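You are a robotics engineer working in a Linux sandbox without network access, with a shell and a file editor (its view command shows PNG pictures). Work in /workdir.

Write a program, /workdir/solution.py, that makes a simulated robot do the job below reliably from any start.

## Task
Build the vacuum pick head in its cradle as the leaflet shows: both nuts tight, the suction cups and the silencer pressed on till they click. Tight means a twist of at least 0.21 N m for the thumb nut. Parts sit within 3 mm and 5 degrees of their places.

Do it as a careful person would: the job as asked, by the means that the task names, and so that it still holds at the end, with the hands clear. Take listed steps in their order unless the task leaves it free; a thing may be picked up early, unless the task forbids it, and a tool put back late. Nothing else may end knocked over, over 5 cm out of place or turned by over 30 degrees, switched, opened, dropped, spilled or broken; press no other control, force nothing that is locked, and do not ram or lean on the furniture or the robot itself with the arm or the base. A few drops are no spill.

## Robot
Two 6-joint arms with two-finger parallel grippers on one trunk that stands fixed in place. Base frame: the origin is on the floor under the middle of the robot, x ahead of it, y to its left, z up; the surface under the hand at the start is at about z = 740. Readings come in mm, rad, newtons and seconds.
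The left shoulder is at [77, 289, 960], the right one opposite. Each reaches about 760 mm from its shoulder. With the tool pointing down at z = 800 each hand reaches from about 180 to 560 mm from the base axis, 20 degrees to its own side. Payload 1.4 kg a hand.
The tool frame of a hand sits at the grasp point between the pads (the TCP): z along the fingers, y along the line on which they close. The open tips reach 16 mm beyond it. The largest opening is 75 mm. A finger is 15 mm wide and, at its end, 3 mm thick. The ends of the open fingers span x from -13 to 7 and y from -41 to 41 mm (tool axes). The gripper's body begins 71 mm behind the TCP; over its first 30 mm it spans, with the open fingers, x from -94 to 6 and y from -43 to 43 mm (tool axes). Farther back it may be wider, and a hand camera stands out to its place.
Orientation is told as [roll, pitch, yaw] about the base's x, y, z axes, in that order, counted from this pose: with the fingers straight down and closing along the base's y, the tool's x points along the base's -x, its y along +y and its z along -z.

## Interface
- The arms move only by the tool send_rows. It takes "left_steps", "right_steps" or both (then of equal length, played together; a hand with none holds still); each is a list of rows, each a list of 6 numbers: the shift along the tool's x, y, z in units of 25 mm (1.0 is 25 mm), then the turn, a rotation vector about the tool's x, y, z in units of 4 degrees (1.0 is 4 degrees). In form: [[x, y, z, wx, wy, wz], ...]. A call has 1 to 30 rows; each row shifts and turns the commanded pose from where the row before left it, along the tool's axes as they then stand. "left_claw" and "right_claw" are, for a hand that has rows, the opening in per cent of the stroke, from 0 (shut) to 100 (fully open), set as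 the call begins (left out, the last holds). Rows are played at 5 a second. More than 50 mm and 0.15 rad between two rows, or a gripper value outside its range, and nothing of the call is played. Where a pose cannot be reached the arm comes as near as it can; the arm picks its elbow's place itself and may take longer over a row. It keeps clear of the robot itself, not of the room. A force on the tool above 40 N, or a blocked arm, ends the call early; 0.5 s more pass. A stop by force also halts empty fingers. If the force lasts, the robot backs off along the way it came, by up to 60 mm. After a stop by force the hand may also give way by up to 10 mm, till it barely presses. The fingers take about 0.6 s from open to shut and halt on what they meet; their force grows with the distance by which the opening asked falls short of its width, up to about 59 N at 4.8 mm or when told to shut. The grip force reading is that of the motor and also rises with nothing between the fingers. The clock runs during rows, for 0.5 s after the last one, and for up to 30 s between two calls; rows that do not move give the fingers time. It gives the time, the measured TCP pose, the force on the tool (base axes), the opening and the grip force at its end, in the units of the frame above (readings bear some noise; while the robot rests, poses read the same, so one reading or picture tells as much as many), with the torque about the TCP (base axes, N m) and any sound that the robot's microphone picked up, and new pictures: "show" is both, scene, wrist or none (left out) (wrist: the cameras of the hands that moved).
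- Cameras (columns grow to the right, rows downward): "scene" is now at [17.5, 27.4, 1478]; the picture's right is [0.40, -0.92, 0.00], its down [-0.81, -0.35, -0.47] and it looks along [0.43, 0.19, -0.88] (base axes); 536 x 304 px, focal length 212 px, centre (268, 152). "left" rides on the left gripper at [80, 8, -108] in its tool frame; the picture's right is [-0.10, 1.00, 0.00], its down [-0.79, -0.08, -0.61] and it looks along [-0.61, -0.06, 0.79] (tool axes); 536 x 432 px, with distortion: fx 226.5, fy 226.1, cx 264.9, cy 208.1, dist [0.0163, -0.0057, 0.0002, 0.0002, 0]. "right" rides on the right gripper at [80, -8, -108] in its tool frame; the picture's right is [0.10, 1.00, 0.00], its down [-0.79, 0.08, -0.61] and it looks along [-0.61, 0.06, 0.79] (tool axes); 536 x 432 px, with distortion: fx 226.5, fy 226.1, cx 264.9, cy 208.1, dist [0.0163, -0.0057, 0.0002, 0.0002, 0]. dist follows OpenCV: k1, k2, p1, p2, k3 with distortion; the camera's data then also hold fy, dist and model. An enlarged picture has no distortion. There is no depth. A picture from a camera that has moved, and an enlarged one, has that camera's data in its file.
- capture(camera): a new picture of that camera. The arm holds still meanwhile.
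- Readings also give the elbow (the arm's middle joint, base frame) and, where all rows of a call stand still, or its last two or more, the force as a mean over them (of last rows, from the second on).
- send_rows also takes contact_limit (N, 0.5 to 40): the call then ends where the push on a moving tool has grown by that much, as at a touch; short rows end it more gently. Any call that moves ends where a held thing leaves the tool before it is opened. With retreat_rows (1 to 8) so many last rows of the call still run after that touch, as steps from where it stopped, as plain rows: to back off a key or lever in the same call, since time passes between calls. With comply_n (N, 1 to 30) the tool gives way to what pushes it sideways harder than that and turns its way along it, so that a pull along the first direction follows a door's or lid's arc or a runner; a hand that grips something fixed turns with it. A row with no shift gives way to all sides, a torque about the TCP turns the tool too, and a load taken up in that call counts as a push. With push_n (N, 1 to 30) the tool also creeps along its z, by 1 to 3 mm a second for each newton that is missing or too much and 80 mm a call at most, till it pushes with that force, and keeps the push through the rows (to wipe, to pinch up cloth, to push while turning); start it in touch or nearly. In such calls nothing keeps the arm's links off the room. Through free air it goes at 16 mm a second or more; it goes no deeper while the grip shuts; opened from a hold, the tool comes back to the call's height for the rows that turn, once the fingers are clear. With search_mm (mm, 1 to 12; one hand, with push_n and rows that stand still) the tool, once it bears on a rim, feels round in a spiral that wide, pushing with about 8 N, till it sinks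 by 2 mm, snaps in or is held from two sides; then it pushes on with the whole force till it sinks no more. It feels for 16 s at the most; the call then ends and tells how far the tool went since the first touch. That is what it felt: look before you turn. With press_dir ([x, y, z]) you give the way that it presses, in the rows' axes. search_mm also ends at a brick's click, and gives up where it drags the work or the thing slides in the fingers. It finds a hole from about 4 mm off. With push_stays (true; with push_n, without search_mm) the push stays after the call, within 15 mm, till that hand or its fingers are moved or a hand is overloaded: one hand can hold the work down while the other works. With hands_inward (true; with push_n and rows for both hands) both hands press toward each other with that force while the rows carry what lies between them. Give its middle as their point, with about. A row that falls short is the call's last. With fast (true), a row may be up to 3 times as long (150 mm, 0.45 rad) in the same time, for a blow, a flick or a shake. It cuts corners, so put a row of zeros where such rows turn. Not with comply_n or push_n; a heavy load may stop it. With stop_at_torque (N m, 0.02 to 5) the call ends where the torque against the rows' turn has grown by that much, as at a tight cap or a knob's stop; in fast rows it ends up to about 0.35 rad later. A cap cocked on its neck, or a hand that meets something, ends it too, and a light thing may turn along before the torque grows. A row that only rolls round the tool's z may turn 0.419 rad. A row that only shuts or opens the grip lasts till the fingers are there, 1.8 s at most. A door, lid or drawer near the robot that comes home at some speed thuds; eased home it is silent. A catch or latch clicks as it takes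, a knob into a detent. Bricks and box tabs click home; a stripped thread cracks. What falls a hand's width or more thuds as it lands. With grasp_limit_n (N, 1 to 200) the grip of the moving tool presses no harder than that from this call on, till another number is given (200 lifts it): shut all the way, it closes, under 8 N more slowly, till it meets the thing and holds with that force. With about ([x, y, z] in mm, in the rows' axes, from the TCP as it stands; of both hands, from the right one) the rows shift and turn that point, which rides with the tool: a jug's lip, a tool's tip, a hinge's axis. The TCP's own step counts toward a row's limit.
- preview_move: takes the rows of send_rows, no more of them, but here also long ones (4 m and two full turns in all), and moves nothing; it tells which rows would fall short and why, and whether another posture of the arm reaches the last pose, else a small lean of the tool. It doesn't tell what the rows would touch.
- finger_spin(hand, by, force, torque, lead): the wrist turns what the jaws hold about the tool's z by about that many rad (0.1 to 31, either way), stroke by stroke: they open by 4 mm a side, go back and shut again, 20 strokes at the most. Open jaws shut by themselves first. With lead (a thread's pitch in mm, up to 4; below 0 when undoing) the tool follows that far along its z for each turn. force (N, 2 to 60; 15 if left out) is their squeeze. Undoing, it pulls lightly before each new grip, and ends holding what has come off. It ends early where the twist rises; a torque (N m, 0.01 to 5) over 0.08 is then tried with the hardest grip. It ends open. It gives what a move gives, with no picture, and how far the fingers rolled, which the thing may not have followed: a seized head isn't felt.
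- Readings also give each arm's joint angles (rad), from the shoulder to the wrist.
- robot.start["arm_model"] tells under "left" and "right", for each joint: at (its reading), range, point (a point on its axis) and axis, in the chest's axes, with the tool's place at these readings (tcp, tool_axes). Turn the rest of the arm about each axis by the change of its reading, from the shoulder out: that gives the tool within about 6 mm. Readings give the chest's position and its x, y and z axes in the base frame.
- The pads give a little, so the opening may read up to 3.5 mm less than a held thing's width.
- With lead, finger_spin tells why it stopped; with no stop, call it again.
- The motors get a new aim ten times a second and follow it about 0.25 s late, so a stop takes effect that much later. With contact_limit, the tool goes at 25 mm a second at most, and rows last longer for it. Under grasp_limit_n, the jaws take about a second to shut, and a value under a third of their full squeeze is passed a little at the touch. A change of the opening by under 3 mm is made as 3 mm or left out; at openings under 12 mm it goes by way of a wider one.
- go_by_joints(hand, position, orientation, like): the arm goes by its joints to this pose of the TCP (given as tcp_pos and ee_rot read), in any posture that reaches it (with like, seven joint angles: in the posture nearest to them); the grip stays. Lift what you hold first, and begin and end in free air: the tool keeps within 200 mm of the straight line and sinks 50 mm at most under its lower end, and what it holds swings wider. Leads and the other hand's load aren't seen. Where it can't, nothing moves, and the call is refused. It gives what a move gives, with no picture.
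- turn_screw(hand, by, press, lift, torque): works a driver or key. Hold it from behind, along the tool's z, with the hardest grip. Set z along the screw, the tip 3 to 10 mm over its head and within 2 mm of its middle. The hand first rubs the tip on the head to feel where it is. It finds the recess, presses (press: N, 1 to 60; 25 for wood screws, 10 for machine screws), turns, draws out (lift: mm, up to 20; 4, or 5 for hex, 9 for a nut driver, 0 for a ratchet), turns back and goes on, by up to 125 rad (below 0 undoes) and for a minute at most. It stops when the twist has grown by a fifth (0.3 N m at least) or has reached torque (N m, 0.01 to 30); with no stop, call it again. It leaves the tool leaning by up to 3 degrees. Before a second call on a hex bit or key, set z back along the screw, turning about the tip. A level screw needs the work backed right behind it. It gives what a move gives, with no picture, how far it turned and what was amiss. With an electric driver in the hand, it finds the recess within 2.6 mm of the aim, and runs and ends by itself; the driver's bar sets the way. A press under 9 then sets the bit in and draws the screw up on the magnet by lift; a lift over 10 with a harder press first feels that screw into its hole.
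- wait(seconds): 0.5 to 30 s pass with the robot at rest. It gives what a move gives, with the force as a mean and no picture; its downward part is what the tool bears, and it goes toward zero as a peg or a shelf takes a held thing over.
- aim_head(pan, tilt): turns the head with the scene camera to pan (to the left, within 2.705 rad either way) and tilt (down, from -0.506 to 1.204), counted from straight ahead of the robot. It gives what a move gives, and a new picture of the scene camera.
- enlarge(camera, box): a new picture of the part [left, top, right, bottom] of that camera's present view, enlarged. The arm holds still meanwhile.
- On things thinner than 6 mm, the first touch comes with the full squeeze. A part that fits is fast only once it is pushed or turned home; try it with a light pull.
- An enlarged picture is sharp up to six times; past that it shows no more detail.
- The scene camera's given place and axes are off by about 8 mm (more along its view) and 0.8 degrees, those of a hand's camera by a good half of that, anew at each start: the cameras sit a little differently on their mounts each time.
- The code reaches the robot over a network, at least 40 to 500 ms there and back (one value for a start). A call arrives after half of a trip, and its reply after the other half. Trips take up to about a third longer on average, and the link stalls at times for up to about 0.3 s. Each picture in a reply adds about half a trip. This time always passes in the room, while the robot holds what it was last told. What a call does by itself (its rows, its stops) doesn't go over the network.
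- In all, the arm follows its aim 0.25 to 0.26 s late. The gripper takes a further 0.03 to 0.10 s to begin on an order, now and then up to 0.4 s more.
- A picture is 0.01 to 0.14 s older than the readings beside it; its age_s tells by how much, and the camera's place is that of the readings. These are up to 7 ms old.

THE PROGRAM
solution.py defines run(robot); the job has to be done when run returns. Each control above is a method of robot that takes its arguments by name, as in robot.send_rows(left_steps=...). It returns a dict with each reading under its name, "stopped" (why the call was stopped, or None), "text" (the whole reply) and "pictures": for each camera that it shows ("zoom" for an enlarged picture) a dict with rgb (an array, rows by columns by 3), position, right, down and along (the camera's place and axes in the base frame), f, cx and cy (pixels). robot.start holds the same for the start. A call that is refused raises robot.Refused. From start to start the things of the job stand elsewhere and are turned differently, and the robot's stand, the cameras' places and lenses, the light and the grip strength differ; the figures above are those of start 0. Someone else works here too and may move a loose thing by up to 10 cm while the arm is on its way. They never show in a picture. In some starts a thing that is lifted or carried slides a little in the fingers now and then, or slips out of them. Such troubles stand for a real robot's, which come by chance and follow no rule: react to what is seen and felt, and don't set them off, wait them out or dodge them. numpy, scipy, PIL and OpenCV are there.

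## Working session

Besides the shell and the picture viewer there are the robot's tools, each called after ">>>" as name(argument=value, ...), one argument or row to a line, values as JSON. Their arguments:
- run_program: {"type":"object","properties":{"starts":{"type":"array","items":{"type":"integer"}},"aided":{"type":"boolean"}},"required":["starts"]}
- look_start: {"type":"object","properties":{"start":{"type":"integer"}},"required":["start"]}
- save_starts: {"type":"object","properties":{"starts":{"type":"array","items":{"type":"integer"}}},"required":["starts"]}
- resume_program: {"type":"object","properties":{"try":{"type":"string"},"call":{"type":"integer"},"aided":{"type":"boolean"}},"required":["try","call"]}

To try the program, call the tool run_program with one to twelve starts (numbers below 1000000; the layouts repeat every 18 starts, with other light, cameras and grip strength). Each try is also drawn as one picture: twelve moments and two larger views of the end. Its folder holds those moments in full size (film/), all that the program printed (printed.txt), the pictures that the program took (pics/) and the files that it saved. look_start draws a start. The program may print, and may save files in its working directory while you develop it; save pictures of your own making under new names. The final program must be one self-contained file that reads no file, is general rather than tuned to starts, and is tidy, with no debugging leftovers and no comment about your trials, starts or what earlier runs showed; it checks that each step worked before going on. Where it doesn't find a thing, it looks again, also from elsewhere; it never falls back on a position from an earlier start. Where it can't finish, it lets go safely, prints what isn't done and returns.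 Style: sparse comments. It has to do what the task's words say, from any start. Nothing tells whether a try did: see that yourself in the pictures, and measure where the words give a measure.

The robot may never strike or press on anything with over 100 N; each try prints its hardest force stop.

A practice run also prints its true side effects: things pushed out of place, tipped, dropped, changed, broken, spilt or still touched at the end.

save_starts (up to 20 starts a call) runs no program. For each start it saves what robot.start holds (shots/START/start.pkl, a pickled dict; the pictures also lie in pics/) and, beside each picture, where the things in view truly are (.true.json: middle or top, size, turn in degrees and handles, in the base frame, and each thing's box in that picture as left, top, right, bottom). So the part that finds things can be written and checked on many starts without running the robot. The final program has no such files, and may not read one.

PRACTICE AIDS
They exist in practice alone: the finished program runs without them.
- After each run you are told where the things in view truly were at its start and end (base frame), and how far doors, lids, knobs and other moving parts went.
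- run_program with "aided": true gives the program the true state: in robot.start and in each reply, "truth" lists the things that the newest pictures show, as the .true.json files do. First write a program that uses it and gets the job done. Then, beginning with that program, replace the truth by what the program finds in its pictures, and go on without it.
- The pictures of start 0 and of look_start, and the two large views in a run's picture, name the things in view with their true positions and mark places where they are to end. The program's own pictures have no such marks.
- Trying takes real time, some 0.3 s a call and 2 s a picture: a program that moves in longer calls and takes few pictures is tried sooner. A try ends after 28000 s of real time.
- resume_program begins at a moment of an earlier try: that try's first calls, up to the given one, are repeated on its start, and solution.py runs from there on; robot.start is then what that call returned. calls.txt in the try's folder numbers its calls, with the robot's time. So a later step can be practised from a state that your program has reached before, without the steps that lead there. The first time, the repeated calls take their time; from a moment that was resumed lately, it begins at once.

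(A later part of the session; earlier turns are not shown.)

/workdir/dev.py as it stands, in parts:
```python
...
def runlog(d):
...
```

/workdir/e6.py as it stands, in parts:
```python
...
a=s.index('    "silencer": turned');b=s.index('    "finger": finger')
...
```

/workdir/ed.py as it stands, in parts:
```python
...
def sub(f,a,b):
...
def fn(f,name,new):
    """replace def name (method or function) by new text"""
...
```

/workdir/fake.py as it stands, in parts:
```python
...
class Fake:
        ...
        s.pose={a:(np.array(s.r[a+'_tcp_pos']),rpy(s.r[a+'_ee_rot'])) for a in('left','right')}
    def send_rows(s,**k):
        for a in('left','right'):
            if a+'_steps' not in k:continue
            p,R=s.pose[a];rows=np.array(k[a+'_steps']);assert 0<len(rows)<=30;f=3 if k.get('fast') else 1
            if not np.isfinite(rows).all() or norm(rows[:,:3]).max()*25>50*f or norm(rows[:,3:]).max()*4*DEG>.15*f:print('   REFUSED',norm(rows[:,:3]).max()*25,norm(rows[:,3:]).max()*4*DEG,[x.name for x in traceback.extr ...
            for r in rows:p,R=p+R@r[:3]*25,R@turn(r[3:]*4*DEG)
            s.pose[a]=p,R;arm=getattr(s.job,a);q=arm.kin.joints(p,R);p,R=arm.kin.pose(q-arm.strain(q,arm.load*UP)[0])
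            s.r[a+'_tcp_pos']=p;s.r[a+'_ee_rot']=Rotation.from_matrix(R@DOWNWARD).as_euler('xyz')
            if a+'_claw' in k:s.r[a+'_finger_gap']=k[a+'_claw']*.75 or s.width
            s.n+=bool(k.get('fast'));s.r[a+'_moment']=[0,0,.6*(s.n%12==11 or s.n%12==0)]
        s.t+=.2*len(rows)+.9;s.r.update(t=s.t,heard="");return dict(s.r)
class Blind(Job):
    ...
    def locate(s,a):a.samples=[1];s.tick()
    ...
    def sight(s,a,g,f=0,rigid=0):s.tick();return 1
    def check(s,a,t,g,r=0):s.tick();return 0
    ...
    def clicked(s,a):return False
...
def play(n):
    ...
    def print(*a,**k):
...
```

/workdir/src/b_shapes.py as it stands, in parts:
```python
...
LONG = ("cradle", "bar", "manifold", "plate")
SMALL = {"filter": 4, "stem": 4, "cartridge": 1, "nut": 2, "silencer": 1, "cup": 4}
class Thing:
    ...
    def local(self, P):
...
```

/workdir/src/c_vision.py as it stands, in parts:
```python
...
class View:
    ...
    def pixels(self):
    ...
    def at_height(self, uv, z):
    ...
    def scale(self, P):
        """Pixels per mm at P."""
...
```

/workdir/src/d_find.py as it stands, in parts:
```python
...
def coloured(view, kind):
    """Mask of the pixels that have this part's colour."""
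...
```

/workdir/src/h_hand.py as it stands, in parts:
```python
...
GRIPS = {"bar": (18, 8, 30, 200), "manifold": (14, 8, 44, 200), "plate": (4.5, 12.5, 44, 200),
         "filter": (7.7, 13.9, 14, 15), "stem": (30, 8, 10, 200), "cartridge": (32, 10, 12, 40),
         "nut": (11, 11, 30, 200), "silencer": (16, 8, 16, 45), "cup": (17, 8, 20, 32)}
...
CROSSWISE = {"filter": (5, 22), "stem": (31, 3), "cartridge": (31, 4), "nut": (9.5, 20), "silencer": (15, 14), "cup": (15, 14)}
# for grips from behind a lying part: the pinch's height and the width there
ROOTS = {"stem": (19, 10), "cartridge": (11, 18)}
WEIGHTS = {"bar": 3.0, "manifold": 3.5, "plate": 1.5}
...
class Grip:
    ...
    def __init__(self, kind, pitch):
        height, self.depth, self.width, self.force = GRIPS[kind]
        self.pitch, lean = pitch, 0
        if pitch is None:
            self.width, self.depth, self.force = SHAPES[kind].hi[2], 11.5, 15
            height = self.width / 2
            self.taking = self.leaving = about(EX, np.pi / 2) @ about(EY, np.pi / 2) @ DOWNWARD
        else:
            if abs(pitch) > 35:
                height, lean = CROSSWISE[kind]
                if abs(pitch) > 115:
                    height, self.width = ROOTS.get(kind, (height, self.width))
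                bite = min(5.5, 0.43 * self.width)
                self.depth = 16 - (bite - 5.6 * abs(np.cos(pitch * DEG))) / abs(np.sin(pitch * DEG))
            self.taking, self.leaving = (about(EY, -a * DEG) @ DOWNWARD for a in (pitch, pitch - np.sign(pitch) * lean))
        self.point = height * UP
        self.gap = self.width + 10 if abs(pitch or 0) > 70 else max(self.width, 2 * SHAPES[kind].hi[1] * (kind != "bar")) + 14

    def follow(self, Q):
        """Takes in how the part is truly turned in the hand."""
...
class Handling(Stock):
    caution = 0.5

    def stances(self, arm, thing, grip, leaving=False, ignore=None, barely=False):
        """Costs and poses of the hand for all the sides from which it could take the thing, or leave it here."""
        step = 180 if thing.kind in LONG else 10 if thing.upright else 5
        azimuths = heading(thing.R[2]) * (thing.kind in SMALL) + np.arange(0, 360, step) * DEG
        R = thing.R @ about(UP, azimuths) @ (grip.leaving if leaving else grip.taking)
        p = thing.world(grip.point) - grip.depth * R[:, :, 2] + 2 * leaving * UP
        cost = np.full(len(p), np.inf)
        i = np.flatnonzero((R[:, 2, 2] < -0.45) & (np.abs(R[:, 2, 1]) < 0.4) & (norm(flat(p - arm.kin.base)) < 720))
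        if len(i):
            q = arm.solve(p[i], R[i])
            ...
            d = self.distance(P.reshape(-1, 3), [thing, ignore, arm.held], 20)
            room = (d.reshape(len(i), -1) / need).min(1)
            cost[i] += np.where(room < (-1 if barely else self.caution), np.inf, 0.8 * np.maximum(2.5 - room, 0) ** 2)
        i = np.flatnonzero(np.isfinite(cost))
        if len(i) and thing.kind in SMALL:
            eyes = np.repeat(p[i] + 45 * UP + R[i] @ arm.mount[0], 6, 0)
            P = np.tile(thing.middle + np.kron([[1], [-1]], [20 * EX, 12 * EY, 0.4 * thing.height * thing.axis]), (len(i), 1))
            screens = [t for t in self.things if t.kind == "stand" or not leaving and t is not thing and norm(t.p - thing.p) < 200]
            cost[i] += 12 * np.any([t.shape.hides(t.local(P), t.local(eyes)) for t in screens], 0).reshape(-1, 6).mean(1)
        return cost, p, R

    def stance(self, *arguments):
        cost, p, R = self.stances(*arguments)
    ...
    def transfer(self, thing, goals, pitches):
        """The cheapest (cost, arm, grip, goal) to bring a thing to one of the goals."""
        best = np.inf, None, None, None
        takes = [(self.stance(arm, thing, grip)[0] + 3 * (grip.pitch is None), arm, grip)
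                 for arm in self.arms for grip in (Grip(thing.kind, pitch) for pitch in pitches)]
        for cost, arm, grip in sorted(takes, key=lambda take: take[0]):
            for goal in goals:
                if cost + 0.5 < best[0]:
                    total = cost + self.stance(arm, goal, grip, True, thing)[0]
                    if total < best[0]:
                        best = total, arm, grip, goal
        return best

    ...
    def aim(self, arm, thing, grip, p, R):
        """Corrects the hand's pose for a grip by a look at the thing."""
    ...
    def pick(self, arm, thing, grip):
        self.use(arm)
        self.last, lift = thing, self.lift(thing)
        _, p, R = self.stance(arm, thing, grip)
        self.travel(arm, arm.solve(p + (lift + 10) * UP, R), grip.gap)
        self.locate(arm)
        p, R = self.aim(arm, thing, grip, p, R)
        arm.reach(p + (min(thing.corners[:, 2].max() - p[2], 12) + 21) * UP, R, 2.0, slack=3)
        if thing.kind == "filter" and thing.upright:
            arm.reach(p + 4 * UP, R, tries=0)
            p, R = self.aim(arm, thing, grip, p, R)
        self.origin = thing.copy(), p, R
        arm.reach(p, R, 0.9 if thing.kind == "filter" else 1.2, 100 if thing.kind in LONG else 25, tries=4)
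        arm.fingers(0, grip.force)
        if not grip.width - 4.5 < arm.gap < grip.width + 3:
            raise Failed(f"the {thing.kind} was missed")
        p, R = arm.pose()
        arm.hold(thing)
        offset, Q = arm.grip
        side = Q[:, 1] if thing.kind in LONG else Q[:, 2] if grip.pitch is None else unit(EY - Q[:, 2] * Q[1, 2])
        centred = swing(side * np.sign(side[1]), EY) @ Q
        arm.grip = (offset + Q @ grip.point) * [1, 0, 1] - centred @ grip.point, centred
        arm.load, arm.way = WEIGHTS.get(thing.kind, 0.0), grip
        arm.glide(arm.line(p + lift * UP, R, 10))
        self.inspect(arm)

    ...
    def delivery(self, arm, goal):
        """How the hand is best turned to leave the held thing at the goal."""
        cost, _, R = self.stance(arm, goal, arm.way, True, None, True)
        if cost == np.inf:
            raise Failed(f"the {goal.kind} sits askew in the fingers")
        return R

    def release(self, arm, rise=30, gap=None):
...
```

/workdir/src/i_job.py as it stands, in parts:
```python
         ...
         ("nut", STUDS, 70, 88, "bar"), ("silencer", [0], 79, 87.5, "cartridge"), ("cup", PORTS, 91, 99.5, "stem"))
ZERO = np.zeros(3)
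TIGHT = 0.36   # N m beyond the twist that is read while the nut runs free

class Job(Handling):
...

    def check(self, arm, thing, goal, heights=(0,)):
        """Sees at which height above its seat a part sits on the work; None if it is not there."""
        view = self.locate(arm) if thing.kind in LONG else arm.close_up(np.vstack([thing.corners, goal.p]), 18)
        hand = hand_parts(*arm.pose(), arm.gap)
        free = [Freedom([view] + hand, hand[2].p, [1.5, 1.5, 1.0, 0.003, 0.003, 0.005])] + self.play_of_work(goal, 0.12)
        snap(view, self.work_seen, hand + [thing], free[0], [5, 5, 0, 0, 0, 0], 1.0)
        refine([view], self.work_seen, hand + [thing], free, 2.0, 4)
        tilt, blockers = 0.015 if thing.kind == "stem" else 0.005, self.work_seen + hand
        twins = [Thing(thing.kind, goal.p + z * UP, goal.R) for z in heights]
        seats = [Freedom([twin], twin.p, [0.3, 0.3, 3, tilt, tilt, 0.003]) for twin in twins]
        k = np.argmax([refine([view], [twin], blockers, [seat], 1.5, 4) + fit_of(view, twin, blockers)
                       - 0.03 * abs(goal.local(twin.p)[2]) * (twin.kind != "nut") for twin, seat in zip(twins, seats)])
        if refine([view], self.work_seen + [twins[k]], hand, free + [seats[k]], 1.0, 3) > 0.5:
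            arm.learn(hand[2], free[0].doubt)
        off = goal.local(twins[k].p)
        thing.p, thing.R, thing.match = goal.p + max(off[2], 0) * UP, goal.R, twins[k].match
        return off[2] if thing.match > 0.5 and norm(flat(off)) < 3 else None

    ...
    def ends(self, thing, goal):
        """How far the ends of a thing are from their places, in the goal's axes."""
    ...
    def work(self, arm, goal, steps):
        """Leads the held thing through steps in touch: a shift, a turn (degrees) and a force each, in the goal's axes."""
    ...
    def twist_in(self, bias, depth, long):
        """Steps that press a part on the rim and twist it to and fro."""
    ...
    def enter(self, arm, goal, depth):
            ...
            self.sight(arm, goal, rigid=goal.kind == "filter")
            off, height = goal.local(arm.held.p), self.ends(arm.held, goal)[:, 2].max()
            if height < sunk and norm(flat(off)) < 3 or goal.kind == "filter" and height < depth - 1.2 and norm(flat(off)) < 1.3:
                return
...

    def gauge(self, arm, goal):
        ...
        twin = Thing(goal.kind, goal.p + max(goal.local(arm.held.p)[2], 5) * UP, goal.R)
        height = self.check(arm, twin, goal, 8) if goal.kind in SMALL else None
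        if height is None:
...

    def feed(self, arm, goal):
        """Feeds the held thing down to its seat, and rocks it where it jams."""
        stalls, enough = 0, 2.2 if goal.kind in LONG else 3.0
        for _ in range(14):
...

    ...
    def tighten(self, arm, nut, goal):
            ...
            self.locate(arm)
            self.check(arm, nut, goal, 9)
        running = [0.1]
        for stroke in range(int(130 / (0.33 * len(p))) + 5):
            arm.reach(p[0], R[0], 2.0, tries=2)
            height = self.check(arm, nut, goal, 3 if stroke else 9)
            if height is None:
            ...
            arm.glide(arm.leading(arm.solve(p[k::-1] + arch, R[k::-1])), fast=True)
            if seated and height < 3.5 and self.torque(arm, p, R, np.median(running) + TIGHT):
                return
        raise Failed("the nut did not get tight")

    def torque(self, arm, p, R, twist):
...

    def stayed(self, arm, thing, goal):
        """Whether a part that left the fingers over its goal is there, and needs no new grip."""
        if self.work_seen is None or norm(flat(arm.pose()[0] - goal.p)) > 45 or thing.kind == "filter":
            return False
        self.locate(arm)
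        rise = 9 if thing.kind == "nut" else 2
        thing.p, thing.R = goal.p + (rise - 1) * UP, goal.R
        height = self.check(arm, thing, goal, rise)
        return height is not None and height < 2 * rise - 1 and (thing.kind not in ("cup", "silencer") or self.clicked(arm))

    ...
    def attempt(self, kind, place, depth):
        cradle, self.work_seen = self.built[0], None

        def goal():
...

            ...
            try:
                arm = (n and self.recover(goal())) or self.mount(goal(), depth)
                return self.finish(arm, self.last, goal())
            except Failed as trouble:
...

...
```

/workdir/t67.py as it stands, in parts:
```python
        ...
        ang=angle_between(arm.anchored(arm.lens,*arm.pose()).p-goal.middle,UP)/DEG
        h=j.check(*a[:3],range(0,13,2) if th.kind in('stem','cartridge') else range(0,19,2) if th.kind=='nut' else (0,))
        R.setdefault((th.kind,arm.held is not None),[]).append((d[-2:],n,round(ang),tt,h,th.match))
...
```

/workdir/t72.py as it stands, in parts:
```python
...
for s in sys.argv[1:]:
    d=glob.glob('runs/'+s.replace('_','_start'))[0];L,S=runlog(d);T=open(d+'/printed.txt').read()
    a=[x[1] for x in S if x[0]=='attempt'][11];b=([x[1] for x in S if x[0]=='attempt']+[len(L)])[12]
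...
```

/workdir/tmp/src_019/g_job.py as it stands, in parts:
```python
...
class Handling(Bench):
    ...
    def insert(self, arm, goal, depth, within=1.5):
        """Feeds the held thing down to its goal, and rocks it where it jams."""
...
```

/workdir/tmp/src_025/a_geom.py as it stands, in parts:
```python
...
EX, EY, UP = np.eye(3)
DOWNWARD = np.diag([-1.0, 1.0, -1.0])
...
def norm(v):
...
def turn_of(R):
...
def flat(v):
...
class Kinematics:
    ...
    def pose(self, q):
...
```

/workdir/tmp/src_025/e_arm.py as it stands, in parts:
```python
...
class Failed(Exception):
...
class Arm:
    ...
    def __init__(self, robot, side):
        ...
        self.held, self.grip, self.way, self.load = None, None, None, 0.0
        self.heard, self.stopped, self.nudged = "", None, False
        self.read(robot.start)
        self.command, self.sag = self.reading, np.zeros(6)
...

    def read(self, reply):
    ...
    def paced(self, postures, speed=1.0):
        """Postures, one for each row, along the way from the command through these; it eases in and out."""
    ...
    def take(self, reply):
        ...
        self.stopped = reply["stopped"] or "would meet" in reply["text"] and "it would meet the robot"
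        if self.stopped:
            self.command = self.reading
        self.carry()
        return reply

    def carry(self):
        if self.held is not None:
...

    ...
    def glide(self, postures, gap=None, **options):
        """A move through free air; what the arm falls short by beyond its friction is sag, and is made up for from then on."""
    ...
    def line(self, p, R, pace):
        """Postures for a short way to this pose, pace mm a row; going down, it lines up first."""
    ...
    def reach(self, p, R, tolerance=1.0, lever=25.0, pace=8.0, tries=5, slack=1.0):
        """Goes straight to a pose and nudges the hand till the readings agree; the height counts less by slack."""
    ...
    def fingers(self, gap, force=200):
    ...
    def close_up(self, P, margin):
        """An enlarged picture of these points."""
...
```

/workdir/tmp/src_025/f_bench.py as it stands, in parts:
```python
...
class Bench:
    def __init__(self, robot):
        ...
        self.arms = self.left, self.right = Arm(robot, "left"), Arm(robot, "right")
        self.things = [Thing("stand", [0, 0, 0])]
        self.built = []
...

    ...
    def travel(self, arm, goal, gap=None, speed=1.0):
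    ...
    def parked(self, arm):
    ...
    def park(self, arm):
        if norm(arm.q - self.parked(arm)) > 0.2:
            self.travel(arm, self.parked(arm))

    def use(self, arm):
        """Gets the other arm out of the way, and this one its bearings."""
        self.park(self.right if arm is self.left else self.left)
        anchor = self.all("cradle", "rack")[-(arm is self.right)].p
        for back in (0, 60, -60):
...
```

```bash
cd /workdir && cat > t73.py <<'EOF'
from dev import *
import re
for s in sys.argv[1:]:
    d=glob.glob('runs/'+s.replace('_','_start'))[0];L,S=runlog(d);T=open(d+'/printed.txt').read()
    print(s)
    for m in re.finditer(r'^ *(\d+)-(\d+) tighten \((\w)',T,re.M):
        b=int(m[2]);side={'L':'left','R':'right'}[m[3]]
        for n in range(b-20,b+6):
            nm,k,r=L[n]
            if not isinstance(r,dict):continue
            tt=[(t['name'][:6],t['centre'],t['yaw']) for t in r.get('truth') or [] if 'nut' in t['name'] and t['centre'][2]>800 or 'cradle' in t['name']]
            print(n,nm[:4],k.get(side+'_claw'),r.get(side+'_ee_rot',[0,0,0])[2],r.get(side+'_moment'),r.get(side+'_finger_gap'),r.get('heard'),tt)
        print()
EOF
python t73.py 025_74 | cut -c1-200; tail -5 runs/025_start74/calls.txt | cut -c1-200
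```

```text
025_74
816 send 0.0 1.895 [0.06, 0.02, 0.02] 27.5 None [('build ', [420.0, 250.0, 764.0], -90.0), ('thumb ', [420.0, 368.0, 825.0], 47.0)]
817 send None -0.004 [0.01, 0.01, -0.14] 27.5 None [('build ', [420.0, 250.0, 764.0], -90.0), ('thumb ', [420.0, 368.0, 824.0], -64.0)]
818 send 61.333333333333336 0.003 [0.0, -0.05, -0.03] 45.6 None [('build ', [420.0, 250.0, 764.0], -90.0), ('thumb ', [420.0, 368.0, 824.0], -64.0)]
819 send None 1.913 [-0.01, 0.05, -0.05] 45.6 None [('build ', [420.0, 250.0, 764.0], -90.0), ('thumb ', [420.0, 368.0, 824.0], -64.0)]
820 send None 1.913 [-0.03, 0.0, -0.03] 45.6 None [('build ', [420.0, 250.0, 764.0], -90.0), ('thumb ', [420.0, 368.0, 824.0], -64.0)]
821 send 0.0 1.913 [0.05, 0.09, -0.02] 28.9 None [('build ', [420.0, 250.0, 764.0], -90.0), ('thumb ', [420.0, 368.0, 824.0], -64.0)]
822 send None 1.899 [-0.01, 0.15, 0.26] 28.9 None [('build ', [420.0, 250.0, 764.0], -90.0), ('thumb ', [419.0, 368.0, 824.0], -65.0)]
823 send None 1.857 [-0.05, 0.14, 0.36] 28.9 None [('build ', [420.0, 250.0, 764.0], -90.0), ('thumb ', [419.0, 368.0, 824.0], -67.0)]
824 send None 1.827 [-0.03, 0.16, 0.39] 28.9 None [('build ', [420.0, 250.0, 764.0], -90.0), ('thumb ', [419.0, 368.0, 824.0], -69.0)]
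825 send None 1.801 [0.0, 0.16, 0.41] 28.9 None [('build ', [420.0, 250.0, 764.0], -90.0), ('thumb ', [419.0, 368.0, 825.0], -70.0)]
826 send None 1.779 [0.01, 0.2, 0.41] 28.9 None [('build ', [420.0, 250.0, 764.0], -90.0), ('thumb ', [419.0, 368.0, 825.0], -72.0)]
827 send None 1.749 [0.08, 0.14, 0.4] 28.9 None [('build ', [420.0, 250.0, 764.0], -90.0), ('thumb ', [420.0, 368.0, 824.0], -73.0)]
828 send None 1.726 [0.13, 0.11, 0.47] 28.9 None [('build ', [420.0, 250.0, 764.0], -90.0), ('thumb ', [420.0, 368.0, 824.0], -75.0)]
829 send None 1.707 [0.07, 0.14, 0.46] 28.9 None [('build ', [420.0, 250.0, 764.0], -90.0), ('thumb ', [420.0, 368.0, 824.0], -76.0)]
830 send None 1.688 [0.08, 0.16, 0.47] 28.9 None [('build ', [420.0, 250.0, 764.0], -90.0), ('thumb ', [420.0, 368.0, 824.0], -76.0)]
831 send None 1.67 [0.0, 0.14, 0.47] 28.9 None [('build ', [420.0, 250.0, 764.0], -90.0), ('thumb ', [420.0, 368.0, 824.0], -77.0)]
832 send None 1.653 [-0.02, 0.22, 0.47] 28.6 None [('build ', [420.0, 250.0, 764.0], -90.0), ('thumb ', [420.0, 368.0, 824.0], -77.0)]
833 send None 1.628 [0.08, 0.16, 0.47] 28.6 None [('build ', [420.0, 250.0, 764.0], -90.0), ('thumb ', [420.0, 368.0, 824.0], -77.0)]
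834 send None 1.611 [-0.01, 0.2, 0.49] 28.6 None [('build ', [420.0, 250.0, 764.0], -90.0), ('thumb ', [420.0, 368.0, 824.0], -78.0)]
835 send None 1.615 [0.06, -0.11, 0.02] 28.6 None [('build ', [420.0, 250.0, 764.0], -90.0), ('thumb ', [421.0, 368.0, 824.0], -78.0)]
836 send 61.333333333333336 1.615 [-0.01, 0.01, -0.05] 45.6 None [('build ', [420.0, 250.0, 764.0], -90.0), ('thumb ', [420.0, 368.0, 824.0], -78.0)]
837 send 75.46666666666667 1.616 [0.02, -0.01, -0.02] 56.8 None [('build ', [420.0, 250.0, 764.0], -90.0), ('thumb ', [420.0, 368.0, 824.0], -78.0)]
838 send None 1.619 [0.0, -0.08, -0.01] 56.8 None [('build ', [420.0, 250.0, 764.0], -90.0), ('thumb ', [420.0, 368.0, 824.0], -78.0)]
839 send 58.666666666666664 1.046 [0.11, 0.03, -0.04] 43.9 None [('build ', [420.0, 250.0, 764.0], -90.0), ('thumb ', [420.0, 368.0, 824.0], -78.0)]
840 capt None 0 None None None [('build ', [420.0, 250.0, 764.0], -90.0), ('thumb ', [420.0, 368.0, 824.0], -78.0)]
841 enla None 0 None None None [('build ', [420.0, 250.0, 764.0], -90.0), ('thumb ', [420.0, 368.0, 824.0], -78.0)]

967 send 61.333333333333336 -2.286 [0.01, 0.01, -0.01] 46.2 None [('build ', [420.0, 250.0, 764.0], -90.0), ('thumb ', [420.0, 368.0, 824.0], -78.0), ('thumb ', [420.0, 132.0, 825.0], 30.0)]
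968 send None 1.367 [0.0, -0.04, -0.09] 46.2 None [('build ', [420.0, 250.0, 764.0], -90.0), ('thumb ', [420.0, 368.0, 824.0], -78.0), ('thumb ', [420.0, 132.0, 825.0], 30.0)]
969 enla None 0 None None None [('build ', [420.0, 250.0, 764.0], -90.0), ('thumb ', [420.0, 368.0, 824.0], -78.0), ('thumb ', [420.0, 132.0, 825.0], 30.0)]
970 send 0.0 1.367 [-0.04, -0.1, 0.02] 29.2 None [('build ', [420.0, 250.0, 764.0], -90.0), ('thumb ', [420.0, 368.0, 824.0], -78.0), ('thumb ', [420.0, 132.0, 825.0], 30.0)]
971 send None -1.798 [-0.09, 0.12, -0.11] 27.5 None [('build ', [420.0, 250.0, 764.0], -90.0), ('thumb ', [420.0, 368.0, 824.0], -78.0), ('thumb ', [419.0, 132.0, 824.0], -121.0)]
972 send 61.333333333333336 -1.794 [-0.04, 0.01, -0.02] 46.2 None [('build ', [420.0, 250.0, 764.0], -90.0), ('thumb ', [420.0, 368.0, 824.0], -78.0), ('thumb ', [420.0, 132.0, 824.0], -121.0)]
973 send None 1.367 [0.05, 0.05, -0.05] 46.2 None [('build ', [420.0, 250.0, 764.0], -90.0), ('thumb ', [420.0, 368.0, 824.0], -78.0), ('thumb ', [420.0, 132.0, 824.0], -121.0)]
974 send None 1.366 [0.05, 0.0, -0.07] 46.2 None [('build ', [420.0, 250.0, 764.0], -90.0), ('thumb ', [420.0, 368.0, 824.0], -78.0), ('thumb ', [420.0, 132.0, 824.0], -121.0)]
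975 send None 1.372 [0.02, -0.04, -0.02] 46.2 None [('build ', [420.0, 250.0, 764.0], -90.0), ('thumb ', [420.0, 368.0, 824.0], -78.0), ('thumb ', [420.0, 132.0, 824.0], -121.0)]
976 send None 1.368 [0.0, -0.03, 0.05] 46.2 None [('build ', [420.0, 250.0, 764.0], -90.0), ('thumb ', [420.0, 368.0, 824.0], -78.0), ('thumb ', [420.0, 132.0, 824.0], -121.0)]
977 send 0.0 1.368 [-0.07, 0.11, -0.06] 26.9 None [('build ', [420.0, 250.0, 764.0], -90.0), ('thumb ', [420.0, 368.0, 824.0], -78.0), ('thumb ', [419.0, 132.0, 824.0], -121.0)]
978 send None 1.345 [0.06, -0.08, 0.21] 26.9 None [('build ', [420.0, 250.0, 764.0], -90.0), ('thumb ', [420.0, 368.0, 824.0], -78.0), ('thumb ', [420.0, 132.0, 824.0], -122.0)]
979 send None 1.305 [0.07, 0.0, 0.43] 26.9 None [('build ', [420.0, 250.0, 764.0], -90.0), ('thumb ', [420.0, 368.0, 824.0], -78.0), ('thumb ', [420.0, 132.0, 824.0], -123.0)]
980 send None 1.285 [-0.02, -0.02, 0.32] 26.9 None [('build ', [420.0, 250.0, 764.0], -90.0), ('thumb ', [420.0, 368.0, 824.0], -78.0), ('thumb ', [420.0, 132.0, 824.0], -124.0)]
981 send None 1.253 [0.08, -0.04, 0.34] 26.9 None [('build ', [420.0, 250.0, 764.0], -90.0), ('thumb ', [420.0, 368.0, 824.0], -78.0), ('thumb ', [420.0, 132.0, 824.0], -126.0)]
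982 send None 1.22 [0.15, 0.05, 0.41] 26.9 None [('build ', [420.0, 250.0, 764.0], -90.0), ('thumb ', [420.0, 368.0, 824.0], -78.0), ('thumb ', [419.0, 132.0, 824.0], -128.0)]
983 send None 1.201 [0.04, -0.05, 0.43] 26.9 None [('build ', [420.0, 250.0, 764.0], -90.0), ('thumb ', [420.0, 368.0, 824.0], -78.0), ('thumb ', [420.0, 132.0, 824.0], -129.0)]
984 send None 1.185 [0.05, -0.06, 0.44] 26.9 None [('build ', [420.0, 250.0, 764.0], -90.0), ('thumb ', [421.0, 368.0, 824.0], -78.0), ('thumb ', [420.0, 132.0, 824.0], -130.0)]
985 send None 1.173 [0.15, 0.05, 0.5] 26.9 None [('build ', [420.0, 250.0, 764.0], -90.0), ('thumb ', [420.0, 368.0, 824.0], -78.0), ('thumb ', [419.0, 132.0, 824.0], -131.0)]
986 send None 1.175 [-0.02, -0.07, -0.05] 26.9 None [('build ', [420.0, 250.0, 764.0], -90.0), ('thumb ', [421.0, 368.0, 824.0], -78.0), ('thumb ', [420.0, 132.0, 824.0], -131.0)]
987 send 61.333333333333336 1.176 [0.02, -0.02, -0.06] 45.9 None [('build ', [420.0, 250.0, 764.0], -90.0), ('thumb ', [420.0, 368.0, 824.0], -78.0), ('thumb ', [420.0, 132.0, 824.0], -131.0)]
988 send 75.86666666666666 1.178 [-0.01, -0.03, -0.02] 56.8 None [('build ', [420.0, 250.0, 764.0], -90.0), ('thumb ', [420.0, 368.0, 824.0], -78.0), ('thumb ', [420.0, 132.0, 824.0], -131.0)]
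989 send None 1.18 [-0.01, -0.04, 0.0] 56.8 None [('build ', [420.0, 250.0, 764.0], -90.0), ('thumb ', [420.0, 368.0, 824.0], -78.0), ('thumb ', [420.0, 132.0, 824.0], -131.0)]
990 send None 0.225 [-0.05, 0.07, 0.04] 56.8 None [('build ', [420.0, 250.0, 764.0], -90.0), ('thumb ', [420.0, 368.0, 824.0], -78.0), ('thumb ', [420.0, 132.0, 824.0], -131.0)]
991 send None 0.227 [-0.01, 0.03, 0.07] 56.8 None [('build ', [420.0, 250.0, 764.0], -90.0), ('thumb ', [420.0, 368.0, 824.0], -78.0), ('thumb ', [420.0, 132.0, 824.0], -131.0)]
992 capt None 0 None None None [('build ', [420.0, 250.0, 764.0], -90.0), ('thumb ', [420.0, 368.0, 824.0], -78.0), ('thumb ', [420.0, 132.0, 824.0], -131.0)]

1202 1634.5 s send_rows
1203 1635.6 s send_rows
1204 1637.2 s send_rows
1205 1637.3 s enlarge
1206 1640.5 s send_rows
```

```bash
cd /workdir && export OMP_NUM_THREADS=1 && python t71.py; grep -h "filter px" runs/025*/printed.txt | awk '{printf "%.0f/%.0f ", $3,$4}'; grep -n "def coloured" -A14 src/*.py; head -20 src/a_geom.py; cat exp2.py
```

```text
73 174 [(792.0, 0)]
73 195 [(792.0, 0)]
73 248 [(809.0, 41)]
40/0 93/52 163/30 99/76 62/2 62/6 86/7 91/0 66/0 64/0 100/0 103/30 43/0 91/16 74/0 69/35 72/0 69/36 73/0 44/13 7/0 83/13 57/0 59/20 63/0 90/0 33/0 58/24 96/0 43/0 90/0 77/0 92/0 102/0 75/36 src/d_find.py:32:def coloured(view, kind):
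src/d_find.py-33-    """Mask of the pixels that have this part's colour."""
src/d_find.py-34-    rgb = cv2.GaussianBlur(view.rgb, (0, 0), 1.0).astype(np.float32) + 1
src/d_find.py-35-    some = rgb[::5, ::5].reshape(-1, 3)
src/d_find.py-36-    grey = some[(some.min(1) > 0.72 * some.max(1)) & (some[:, 1] > 90)]
src/d_find.py-37-    if len(grey) > 50:
src/d_find.py-38-        grey = grey[grey[:, 1] >= np.median(grey[:, 1])]
src/d_find.py-39-        rgb /= np.median(grey / grey[:, 1:2], 0).clip(0.88, 1.14)
src/d_find.py-40-    h, s, v = cv2.split(cv2.cvtColor(rgb, cv2.COLOR_RGB2HSV))
src/d_find.py-41-    low, high, saturation = HUES[kind]
src/d_find.py-42-    return ((h - low) % 360 < high - low) & (s > saturation) & (v > 35)
src/d_find.py-43-
src/d_find.py-44-
src/d_find.py-45-def mask_at(mask, uv):
src/d_find.py-46-    u, v = np.moveaxis(uv.round().astype(int), -1, 0)
"""Builds the vacuum pick head in its cradle. Lengths are in mm, angles in rad."""
from itertools import islice

import cv2
import numpy as np
from scipy.linalg import block_diag
from scipy.spatial import ConvexHull
from scipy.spatial.transform import Rotation

EX, EY, UP = np.eye(3)
DOWNWARD = np.diag([-1.0, 1.0, -1.0])
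DEG = np.pi / 180


# ---------------------------------------------------------------- geometry

def norm(v):
    return np.linalg.norm(v, axis=-1)


def run(robot):
    def f(r):
        j=Job(r);j.together([j.parked(a) for a in j.arms])
        def tour(tag):
            for a in j.arms:
                o=[]
                for q in (np.array([.4,.85,.8,1.3,1.4,1.0]),j.parked(a)):
                    a.play(a.paced([q]));o.append(((a.aim-a.q)*1000).round().tolist())
                print(tag,a.side,o)
        tour('clean')
        a=j.left;a.play(a.paced([j.parked(a)+[.3,.3,0,.3,.3,1.2]]),stop_at_torque=0.02);print(a.stopped)
        if not a.stopped:a.play(a.paced([j.parked(a)]),contact_limit=0.5);print(a.stopped)
        tour('stopped')
        for a in j.arms:
            p,R=a.kin.pose(j.parked(a));q=j.parked(a)
            try:
                x=r.go_by_joints(hand=a.side,position=p.tolist(),orientation=Rotation.from_matrix(R@DOWNWARD).as_euler('xyz').tolist(),like=np.insert(q,2,0).tolist())
                print(extra_text(),x['t'],x['stopped'],p,x[a.side+'_tcp_pos'],x[a.side+'_ee_rot'],x[a.side+'_joint angles']);a.command=p,R;a.play([q]);print(a.reading[0],a.q)
            except r.Refused as e:print(e)
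        tour('synced')
    harness(robot,f)
```

View /workdir/tmp/a.png

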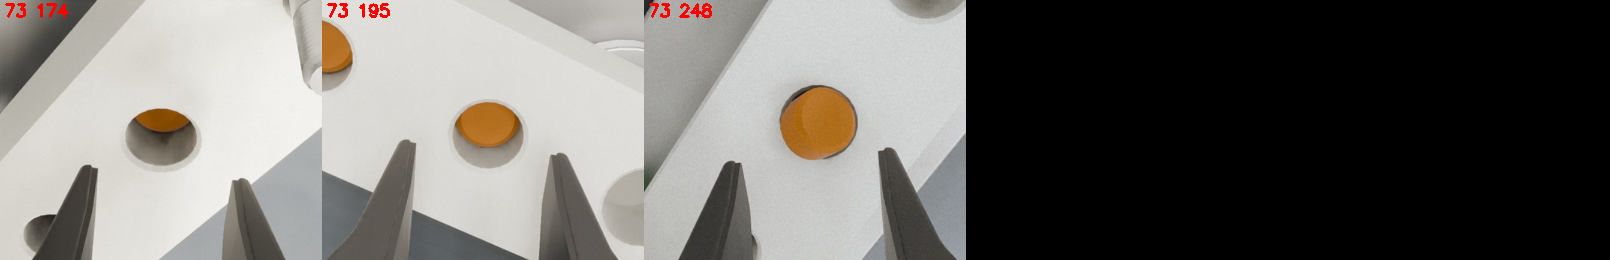

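```bash
cd /workdir && grep -h TRIAL runs/025*/printed.txt | awk '{print $2,$3,$5,$6,$7,$8}' | sort -s -k1,1 | awk '{printf "%s%s", $0, (NR%2?"   |   ":"\n")}' | cut -c1-150
```

```text
flat [-0.0,0.0,0.0] [16.0,17.3] 19.0 None 945.5   |   flat [-1.3,-1.0,0.1] [25.5,28.8] 28.0 [24.1,29.3] 28.0
flat [-3.5,-1.2,0.2] [28.2,27.2] 29.0 [28.1,27.1] 29.0   |   flat [-0.6,-1.8,0.6] [27.2,26.8] 29.0 [27.5,26.3] 29.0
flat [-1.6,-0.6,-0.1] [27.3,26.9] 29.0 [27.2,27.7] 29.0   |   flat [-0.0,-0.0,-0.0] [15.2,16.4] 16.0 None 654.7
flat [0.7,2.7,0.1] [28.9,29.9] 29.0 [28.7,29.6] 29.0   |   flat [-1.1,-0.3,-0.5] [25.9,18.1] 22.0 [16.2,14.3] 16.0
flat [-0.4,0.6,0.2] [37.5,38.2] 38.0 [35.0,35.7] 38.0   |   flat [-1.1,0.3,0.3] [27.2,32.2] 28.0 [22.5,33.7] 27.0
flat [-0.0,-0.0,0.0] [25.4,25.1] 26.0 [11.3,12.8] 12.0   |   flat [-3.5,-1.2,0.2] [29.9,29.3] 29.0 [29.0,28.4] 29.0
flat [-0.6,-1.8,0.6] [28.6,30.6] 28.0 [28.3,30.8] 28.0   |   flat [-1.6,-0.6,-0.1] [29.0,30.2] 28.0 [28.1,31.4] 28.0
flat [0.1,-0.4,-0.0] [14.9,16.2] 16.0 None 985.1   |   flat [-0.0,0.0,0.0] [20.1,20.5] 18.0 None 711.4
flat [0.6,-0.5,-0.5] [28.0,31.7] 28.0 [27.7,31.7] 28.0   |   flat [-0.9,0.3,-0.4] [30.6,30.1] 29.0 [29.2,29.8] 29.0
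flat [0.3,-0.6,-0.2] [18.1,19.4] 18.0 None 822.5   |   flat [1.2,0.2,0.4] [31.7,28.0] 28.0 [31.2,26.9] 28.0
flat [-0.0,-0.0,0.0] [22.0,21.4] 20.0 None 1048.4   |   flat [1.2,1.0,-0.2] [20.8,20.0] 21.0 None 1079.2
flat [0.3,1.2,-0.4] [31.2,23.2] 27.0 [25.5,9.2] 18.0   |   flat [-0.7,-1.4,0.2] [26.6,28.2] 29.0 [26.6,28.1] 29.0
flat [-0.0,-1.0,0.2] [28.3,29.4] 29.0 [28.2,29.1] 29.0   |   flat [-0.0,0.0,-0.0] [15.2,11.0] 13.0 None 769.6
flat [-1.0,0.2,0.2] [35.6,37.6] 38.0 [35.1,37.9] 38.0   |   flat [-1.0,0.4,0.1] [29.0,30.0] 29.0 [28.0,29.5] 29.0
flat [-1.4,1.7,0.3] [28.4,38.6] 35.0 [28.6,39.4] 35.0   |   flat [-0.9,-0.6,0.2] [29.9,30.2] 29.0 [28.6,30.3] 29.0
flat [-0.0,0.0,-0.0] [18.7,18.2] 16.0 None 647.2   |   flat [-1.2,-0.4,-0.1] [27.9,27.7] 29.0 [27.8,27.4] 29.0
flat [-2.1,0.5,-0.7] [31.4,33.1] 29.0 [29.3,28.3] 29.0   |   flat [1.3,-0.4,0.3] [25.4,30.2] 27.0 [26.1,29.4] 28.0
flat [-0.7,-0.9,0.2] [28.5,24.7] 28.0 [20.5,14.5] 19.0   |   roll [-0.0,0.0,0.0] [26.9,26.7] 29.0 [27.0,25.6] 29.0
roll [-1.3,-1.0,0.1] [23.5,25.0] 26.0 [21.8,19.0] 20.0   |   roll [-3.5,-1.2,0.2] [25.2,26.0] 26.0 [23.6,24.4] 26.0
roll [-0.6,-1.8,0.6] [24.4,23.8] 26.0 [16.8,17.1] 18.0   |   roll [-1.6,-0.6,-0.1] [27.2,24.9] 29.0 [26.9,27.4] 29.0
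roll [-0.0,-0.0,-0.0] [37.5,37.2] 38.0 [39.2,25.4] 33.0   |   roll [0.7,2.7,0.1] [37.0,36.4] 38.0 [37.8,41.0] 38.0
roll [-1.1,-0.3,-0.5] [37.3,37.0] 38.0 [29.6,30.4] 29.0   |   roll [-0.4,0.6,0.2] [21.4,20.9] 21.0 None 810.2
roll [-1.1,0.3,0.3] [29.6,27.8] 28.0 [30.0,27.0] 28.0   |   roll [-0.0,-0.0,0.0] [23.3,25.8] 24.0 [18.3,20.3] 19.0
roll [-3.5,-1.2,0.2] [29.4,28.9] 28.0 [22.0,22.1] 22.0   |   roll [-0.6,-1.8,0.6] [21.7,26.8] 24.0 [18.1,19.0] 17.0
roll [-1.6,-0.6,-0.1] [20.1,22.6] 21.0 None 974.4   |   roll [0.1,-0.4,-0.0] [21.5,24.1] 23.0 [19.1,17.9] 18.0
roll [-0.0,0.0,0.0] [27.5,40.0] 35.0 [31.2,28.4] 28.0   |   roll [0.6,-0.5,-0.5] [24.7,36.1] 29.0 [14.8,31.5] 24.0
roll [-0.9,0.3,-0.4] [26.2,39.2] 33.0 [11.6,32.9] 22.0   |   roll [0.3,-0.6,-0.2] [30.8,30.4] 29.0 [20.3,30.4] 25.0
roll [1.2,0.2,0.4] [20.3,23.6] 21.0 [19.6,18.8] 19.0   |   roll [-0.0,-0.0,0.0] [19.6,20.6] 20.0 None 1065.4
roll [1.2,1.0,-0.2] [24.5,22.7] 24.0 [22.8,16.3] 19.0   |   roll [0.3,1.2,-0.4] [25.1,23.9] 24.0 [18.8,18.0] 18.0
roll [-0.7,-1.4,0.2] [19.1,20.2] 20.0 None 1183.1   |   roll [-0.0,-1.0,0.2] [21.3,14.7] 18.0 None 1225.3
roll [-0.0,0.0,-0.0] [29.6,28.3] 28.0 [21.0,20.9] 20.0   |   roll [-1.0,0.2,0.2] [26.2,25.9] 26.0 [23.4,25.3] 24.0
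roll [-1.0,0.4,0.1] [26.5,28.8] 29.0 [26.2,26.5] 25.0   |   roll [-1.4,1.7,0.3] [36.4,38.3] 38.0 [39.1,39.1] 38.0
roll [-0.9,-0.6,0.2] [28.8,30.2] 29.0 [27.7,31.3] 28.0   |   roll [-0.0,0.0,-0.0] [25.4,24.6] 26.0 [20.7,20.0] 20.0
roll [-1.2,-0.4,-0.1] [23.5,22.7] 24.0 [21.7,22.3] 22.0   |   roll [-2.1,0.5,-0.7] [24.4,24.7] 26.0 [19.6,18.7] 19.0
roll [1.3,-0.4,0.3] [22.8,20.6] 21.0 None 770.6   |   roll [-0.7,-0.9,0.2] [21.5,19.9] 21.0 None 813.5
```

```bash
cd /workdir && cat > e90.py <<'EOF'
from ed import *
sub('a','from itertools import islice\n','from contextlib import suppress\nfrom itertools import islice\n')
# 1
sub('i','ZERO = np.zeros(3)\n','RISES = {"stem": 12, "cartridge": 20, "nut": 18}   # how far above its seat a part may have stopped\nZERO = np.zeros(3)\n')
sub('i','def check(self, arm, thing, goal, heights=(0,)):','def check(self, arm, thing, goal):')
sub('i','for z in heights]\n        seats','for z in range(0, RISES.get(thing.kind, 0) + 1, 2)]\n        seats')
sub('i','self.check(arm, twin, goal, 8)','self.check(arm, twin, goal)')
sub('i','self.check(arm, nut, goal, 9)','self.check(arm, nut, goal)')
sub('i','self.check(arm, nut, goal, 3 if stroke else 9)','self.check(arm, nut, goal)')
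sub('i','stalls, enough = 0, 2.2 if goal.kind in LONG else 3.0','stalls, enough = 0, {"stem": 3.0, "cartridge": 4.2}.get(goal.kind, 2.2)')
fn('i','seated','''
    def filter_is_in(self, arm, goal):
        """Looks into the hole, from higher up if need be, and tamps a filter that has stuck in its mouth."""
        rim, raised = goal.p + 21.5 * UP, False
        for n in range(3):
            view = arm.close_up(rim, 22)
            spread = norm(view.at_height(view.pixels()[coloured(view, "filter")], rim[2]) - rim)
            inside, outside = (near.sum() / view.scale(rim) ** 2 for near in (spread < 10, np.abs(spread - 18) < 8))
            p, R = arm.pose()
            if inside < 15 and not raised:
                arm.glide(arm.paced([self.raised(arm, arm.q, p[2] + 70, 0)]))
                self.locate(arm)
                raised = True
            elif inside > 135 and n < 2:
                arm.fingers(0)
                p = rim - 16 * R[:, 2]
                arm.reach(p + 16 * UP, R, 1.2, tries=3)
                arm.play(arm.line(p, R, 2))
                self.release(arm, 30, 28)
            else:
                break
        return inside > 4 and outside < 15

    def seated(self, arm, thing, goal):
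        thing.p, thing.R = goal.p + 0.3 * RISES.get(thing.kind, 0) * UP, goal.R
        if thing.kind == "filter":
            return self.filter_is_in(arm, goal)
        height = self.check(arm, thing, goal)
        return height is not None and -5 < height < {"cartridge": 5, "nut": 17}.get(thing.kind, 3.5)
''')
fn('i','stayed','''
    def stayed(self, arm, thing, goal):
        """Whether a part that left the fingers over its goal is there, and needs no new grip."""
        if self.work_seen is None or norm(flat(arm.pose()[0] - goal.p)) > 45:
            return False
        self.locate(arm)
        return self.seated(arm, thing, goal) and (thing.kind not in ("cup", "silencer") or self.clicked(arm))
''')
# 2
sub('h','''# for grips from behind a lying part: the pinch's height and the width there
ROOTS = {"stem": (19, 10), "cartridge": (11, 18)}''','''# for grips at the root of a lying part: the pitch from which they are used, the pinch's height and the width there
ROOTS = {"stem": (105, 8, 14), "cartridge": (70, 11, 18)}''')
sub('h','''                if abs(pitch) > 115:
                    height, self.width = ROOTS.get(kind, (height, self.width))
''','''                if kind in ROOTS and abs(pitch) > ROOTS[kind][0]:
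                    height, self.width = ROOTS[kind][1:]
''')
sub('h','''        if not grip.width - 4.5 < arm.gap < grip.width + 3:
''','''        widths = [grip.width] + [GRIPS[thing.kind][2], 2 * thing.shape.hi[1]] * (not thing.upright and grip.pitch is not None)
        if not min(widths) - 4.5 < arm.gap < max(widths) + 3:
''')
# 3
sub('h','''        self.point = height * UP
''','''        self.point = height * UP
        # pitched back, the camera looks along the part and judges its height badly
        self.cost = 3 if pitch is None else -0.08 * pitch * (-35 < pitch < 0 and kind in SMALL)
''')
sub('h','self.stance(arm, thing, grip)[0] + 3 * (grip.pitch is None), arm','self.stance(arm, thing, grip)[0] + grip.cost, arm')
sub('h','''    caution = 0.5

''','''    caution = 0.5
    tried, shunned = (), ()   # poses of the hand that were used for the present part, and those that led to a mishap

''')
sub('h','''.reshape(-1, 6).mean(1)
        return cost, p, R''','''.reshape(-1, 6).mean(1)
            for p0, R0 in self.shunned:
                cost[i] += 6 * np.exp(-(norm(p[i] - p0) / 25) ** 2 - (norm(turn_of(R[i] @ R0.T)) / 0.5) ** 2)
        return cost, p, R''')
sub('h','''        _, p, R = self.stance(arm, thing, grip)
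        self.travel''','''        _, p, R = self.stance(arm, thing, grip)
        self.tried += ((p, R),)
        self.travel''')
sub('h','''        cost, _, R = self.stance(arm, goal, arm.way, True, None, True)
        if cost == np.inf:
            raise Failed(f"the {goal.kind} sits askew in the fingers")
''','''        cost, p, R = self.stance(arm, goal, arm.way, True, None, True)
        if cost == np.inf:
            raise Failed(f"the {goal.kind} sits askew in the fingers")
        self.tried += ((p, R),)
''')
sub('i','''        cradle, self.work_seen = self.built[0], None
''','''        cradle, self.work_seen, self.tried = self.built[0], None, ()
''')
sub('i','''            try:
                arm = (n and''','''            self.shunned = self.tried
            try:
                arm = (n and''')
# 4
sub('h','''            p, R = self.aim(arm, thing, grip, p, R)
        self.origin''','''            with suppress(Failed):
                p, R = self.aim(arm, thing, grip, p, R)
        self.origin''')
# 5
sub('e','''        self.heard, self.stopped, self.nudged = "", None, False
''','''        self.heard, self.stopped, self.nudged, self.adrift = "", None, False, False
        self.other = None
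''')
sub('e','''        if self.stopped:
            self.command = self.reading
''','''        if self.stopped:
            self.other.read(reply)
            for arm in (self, self.other):
                arm.command, arm.adrift = arm.reading, True
''')
sub('e','''    def carry(self):''','''    def reset(self, q):
        """A stop leaves the command of both arms only roughly known; a move by the joints sets it anew."""
        p, R = self.kin.pose(q)
        with suppress(self.robot.Refused):
            reply = self.robot.go_by_joints(hand=self.side, position=p.tolist(), like=np.insert(q, 2, 0).tolist(),
                                            orientation=Rotation.from_matrix(R @ DOWNWARD).as_euler("xyz").tolist())
            self.command, self.sag, self.adrift = (p, R), np.zeros(6), False
            self.take(reply)
            self.play([q])

    def carry(self):''')
sub('f','''        self.things = [Thing("stand"''','''        self.left.other, self.right.other = self.right, self.left
        self.things = [Thing("stand"''')
sub('f','''            self.travel(arm, self.parked(arm))
''','''            self.travel(arm, self.parked(arm))
        if arm.adrift:
            arm.reset(self.parked(arm))
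''')
sub('f','''        self.park(self.right if arm is self.left else self.left)
''','''        self.park(arm.other)
        if arm.adrift:
            self.park(arm)
''')
# 7
sub('i','''            off, height = goal.local(arm.held.p), self.ends(arm.held, goal)[:, 2].max()
''','''            if goal.kind == "plate" and sunk <= self.ends(arm.held, goal)[:, 2].max() < depth + 1.5:
                self.work(arm, goal, self.twist_in(bias, depth - 5, long))
                self.sight(arm, goal)
            off, height = goal.local(arm.held.p), self.ends(arm.held, goal)[:, 2].max()
''')
# 8
sub('i','''        running = [0.1]
''','''        running, tight = [0.1], TIGHT
''')
sub('i','''            if seated and height < 3.5 and self.torque(arm, p, R, np.median(running) + TIGHT):
                return
''','''            if seated and height < 3.5:
                if self.torque(arm, p, R, np.median(running) + tight):
                    return
                tight = max(tight - 0.015, 0.8 * TIGHT)   # weak fingers slip on the knurl
''')
sub('fake.py','    def send_rows(s,**k):','''    def go_by_joints(s,**k):return dict(s.r)
    def send_rows(s,**k):''')
sub('t67.py',"h=j.check(*a[:3],range(0,13,2) if th.kind in('stem','cartridge') else range(0,19,2) if th.kind=='nut' else (0,))","h=j.check(*a[:3])")
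EOF
python e90.py && grep -n "def pixels" -A5 src/*.py; grep -n '"finger"' src/b_shapes.py; grep -n "def finger" -A16 src/b_shapes.py; export OMP_NUM_THREADS=1; (time python t67.py cartridge) 2>&1 | head -8
```

```text
src/c_vision.py:33:    def pixels(self):
src/c_vision.py-34-        return np.stack(np.meshgrid(*map(np.arange, self.size)), -1)
src/c_vision.py-35-
src/c_vision.py-36-    def at_height(self, uv, z):
src/c_vision.py-37-        d = self.ray(uv)
src/c_vision.py-38-        return self.p + d * (z - self.p[2]) / np.minimum(d[..., 2:], -1e-3)
186:    "finger": finger_shape(),
157:def finger_shape():
158-    """The finger on the +y side, shut."""
159-    end = [(x, y, 16) for x in (6.0, -5.2) for y in (0, 2.9)]
160-    knee = [(x, y, -10) for x in (7.4, -26.5) for y in (0, 6.8)]
161-    root = [(x, y, -35) for x in (7.4, -55) for y in (0, 24)]
162-    slide = [(x, y, z) for x in (7.4, -94) for y in (0, 33) for z in (-47, -72)]
163-    lines = [(end[1], knee[1]), (end[2], knee[2]), (end[0], knee[0]), (end[0], end[2]), (end[0], (6.0, 2.1, 16))]
164-    return Shape([end + knee, knee + root, root + slide], lines, step=0.43)
165-
166-
167-SHAPES = {
168-    "mat": slab(812, 329, MAT - TABLE, step=6.1),
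169-    "rack": slab(212.5, 34.4, 6.5, RACK_HOLES),
170-    "leaflet": leaflet_shape(),
171-    "basket": basket_shape(),
172-    "cradle": cradle_shape(),
173-    "bar": bar_shape(),
('cartridge', True) 7 none 0 err -0.98 sd 0.88 match 0.93 min 0.83
     
('cartridge', False) 10 none 0 err 1.10 sd 1.10 match 0.93 min 0.86
     81:300 a11 t0 h2.85 m0.86; 81:305 a9 t0 h3.61 m0.86;

real	0m8.709s
user	0m8.419s
sys	0m0.284s
```

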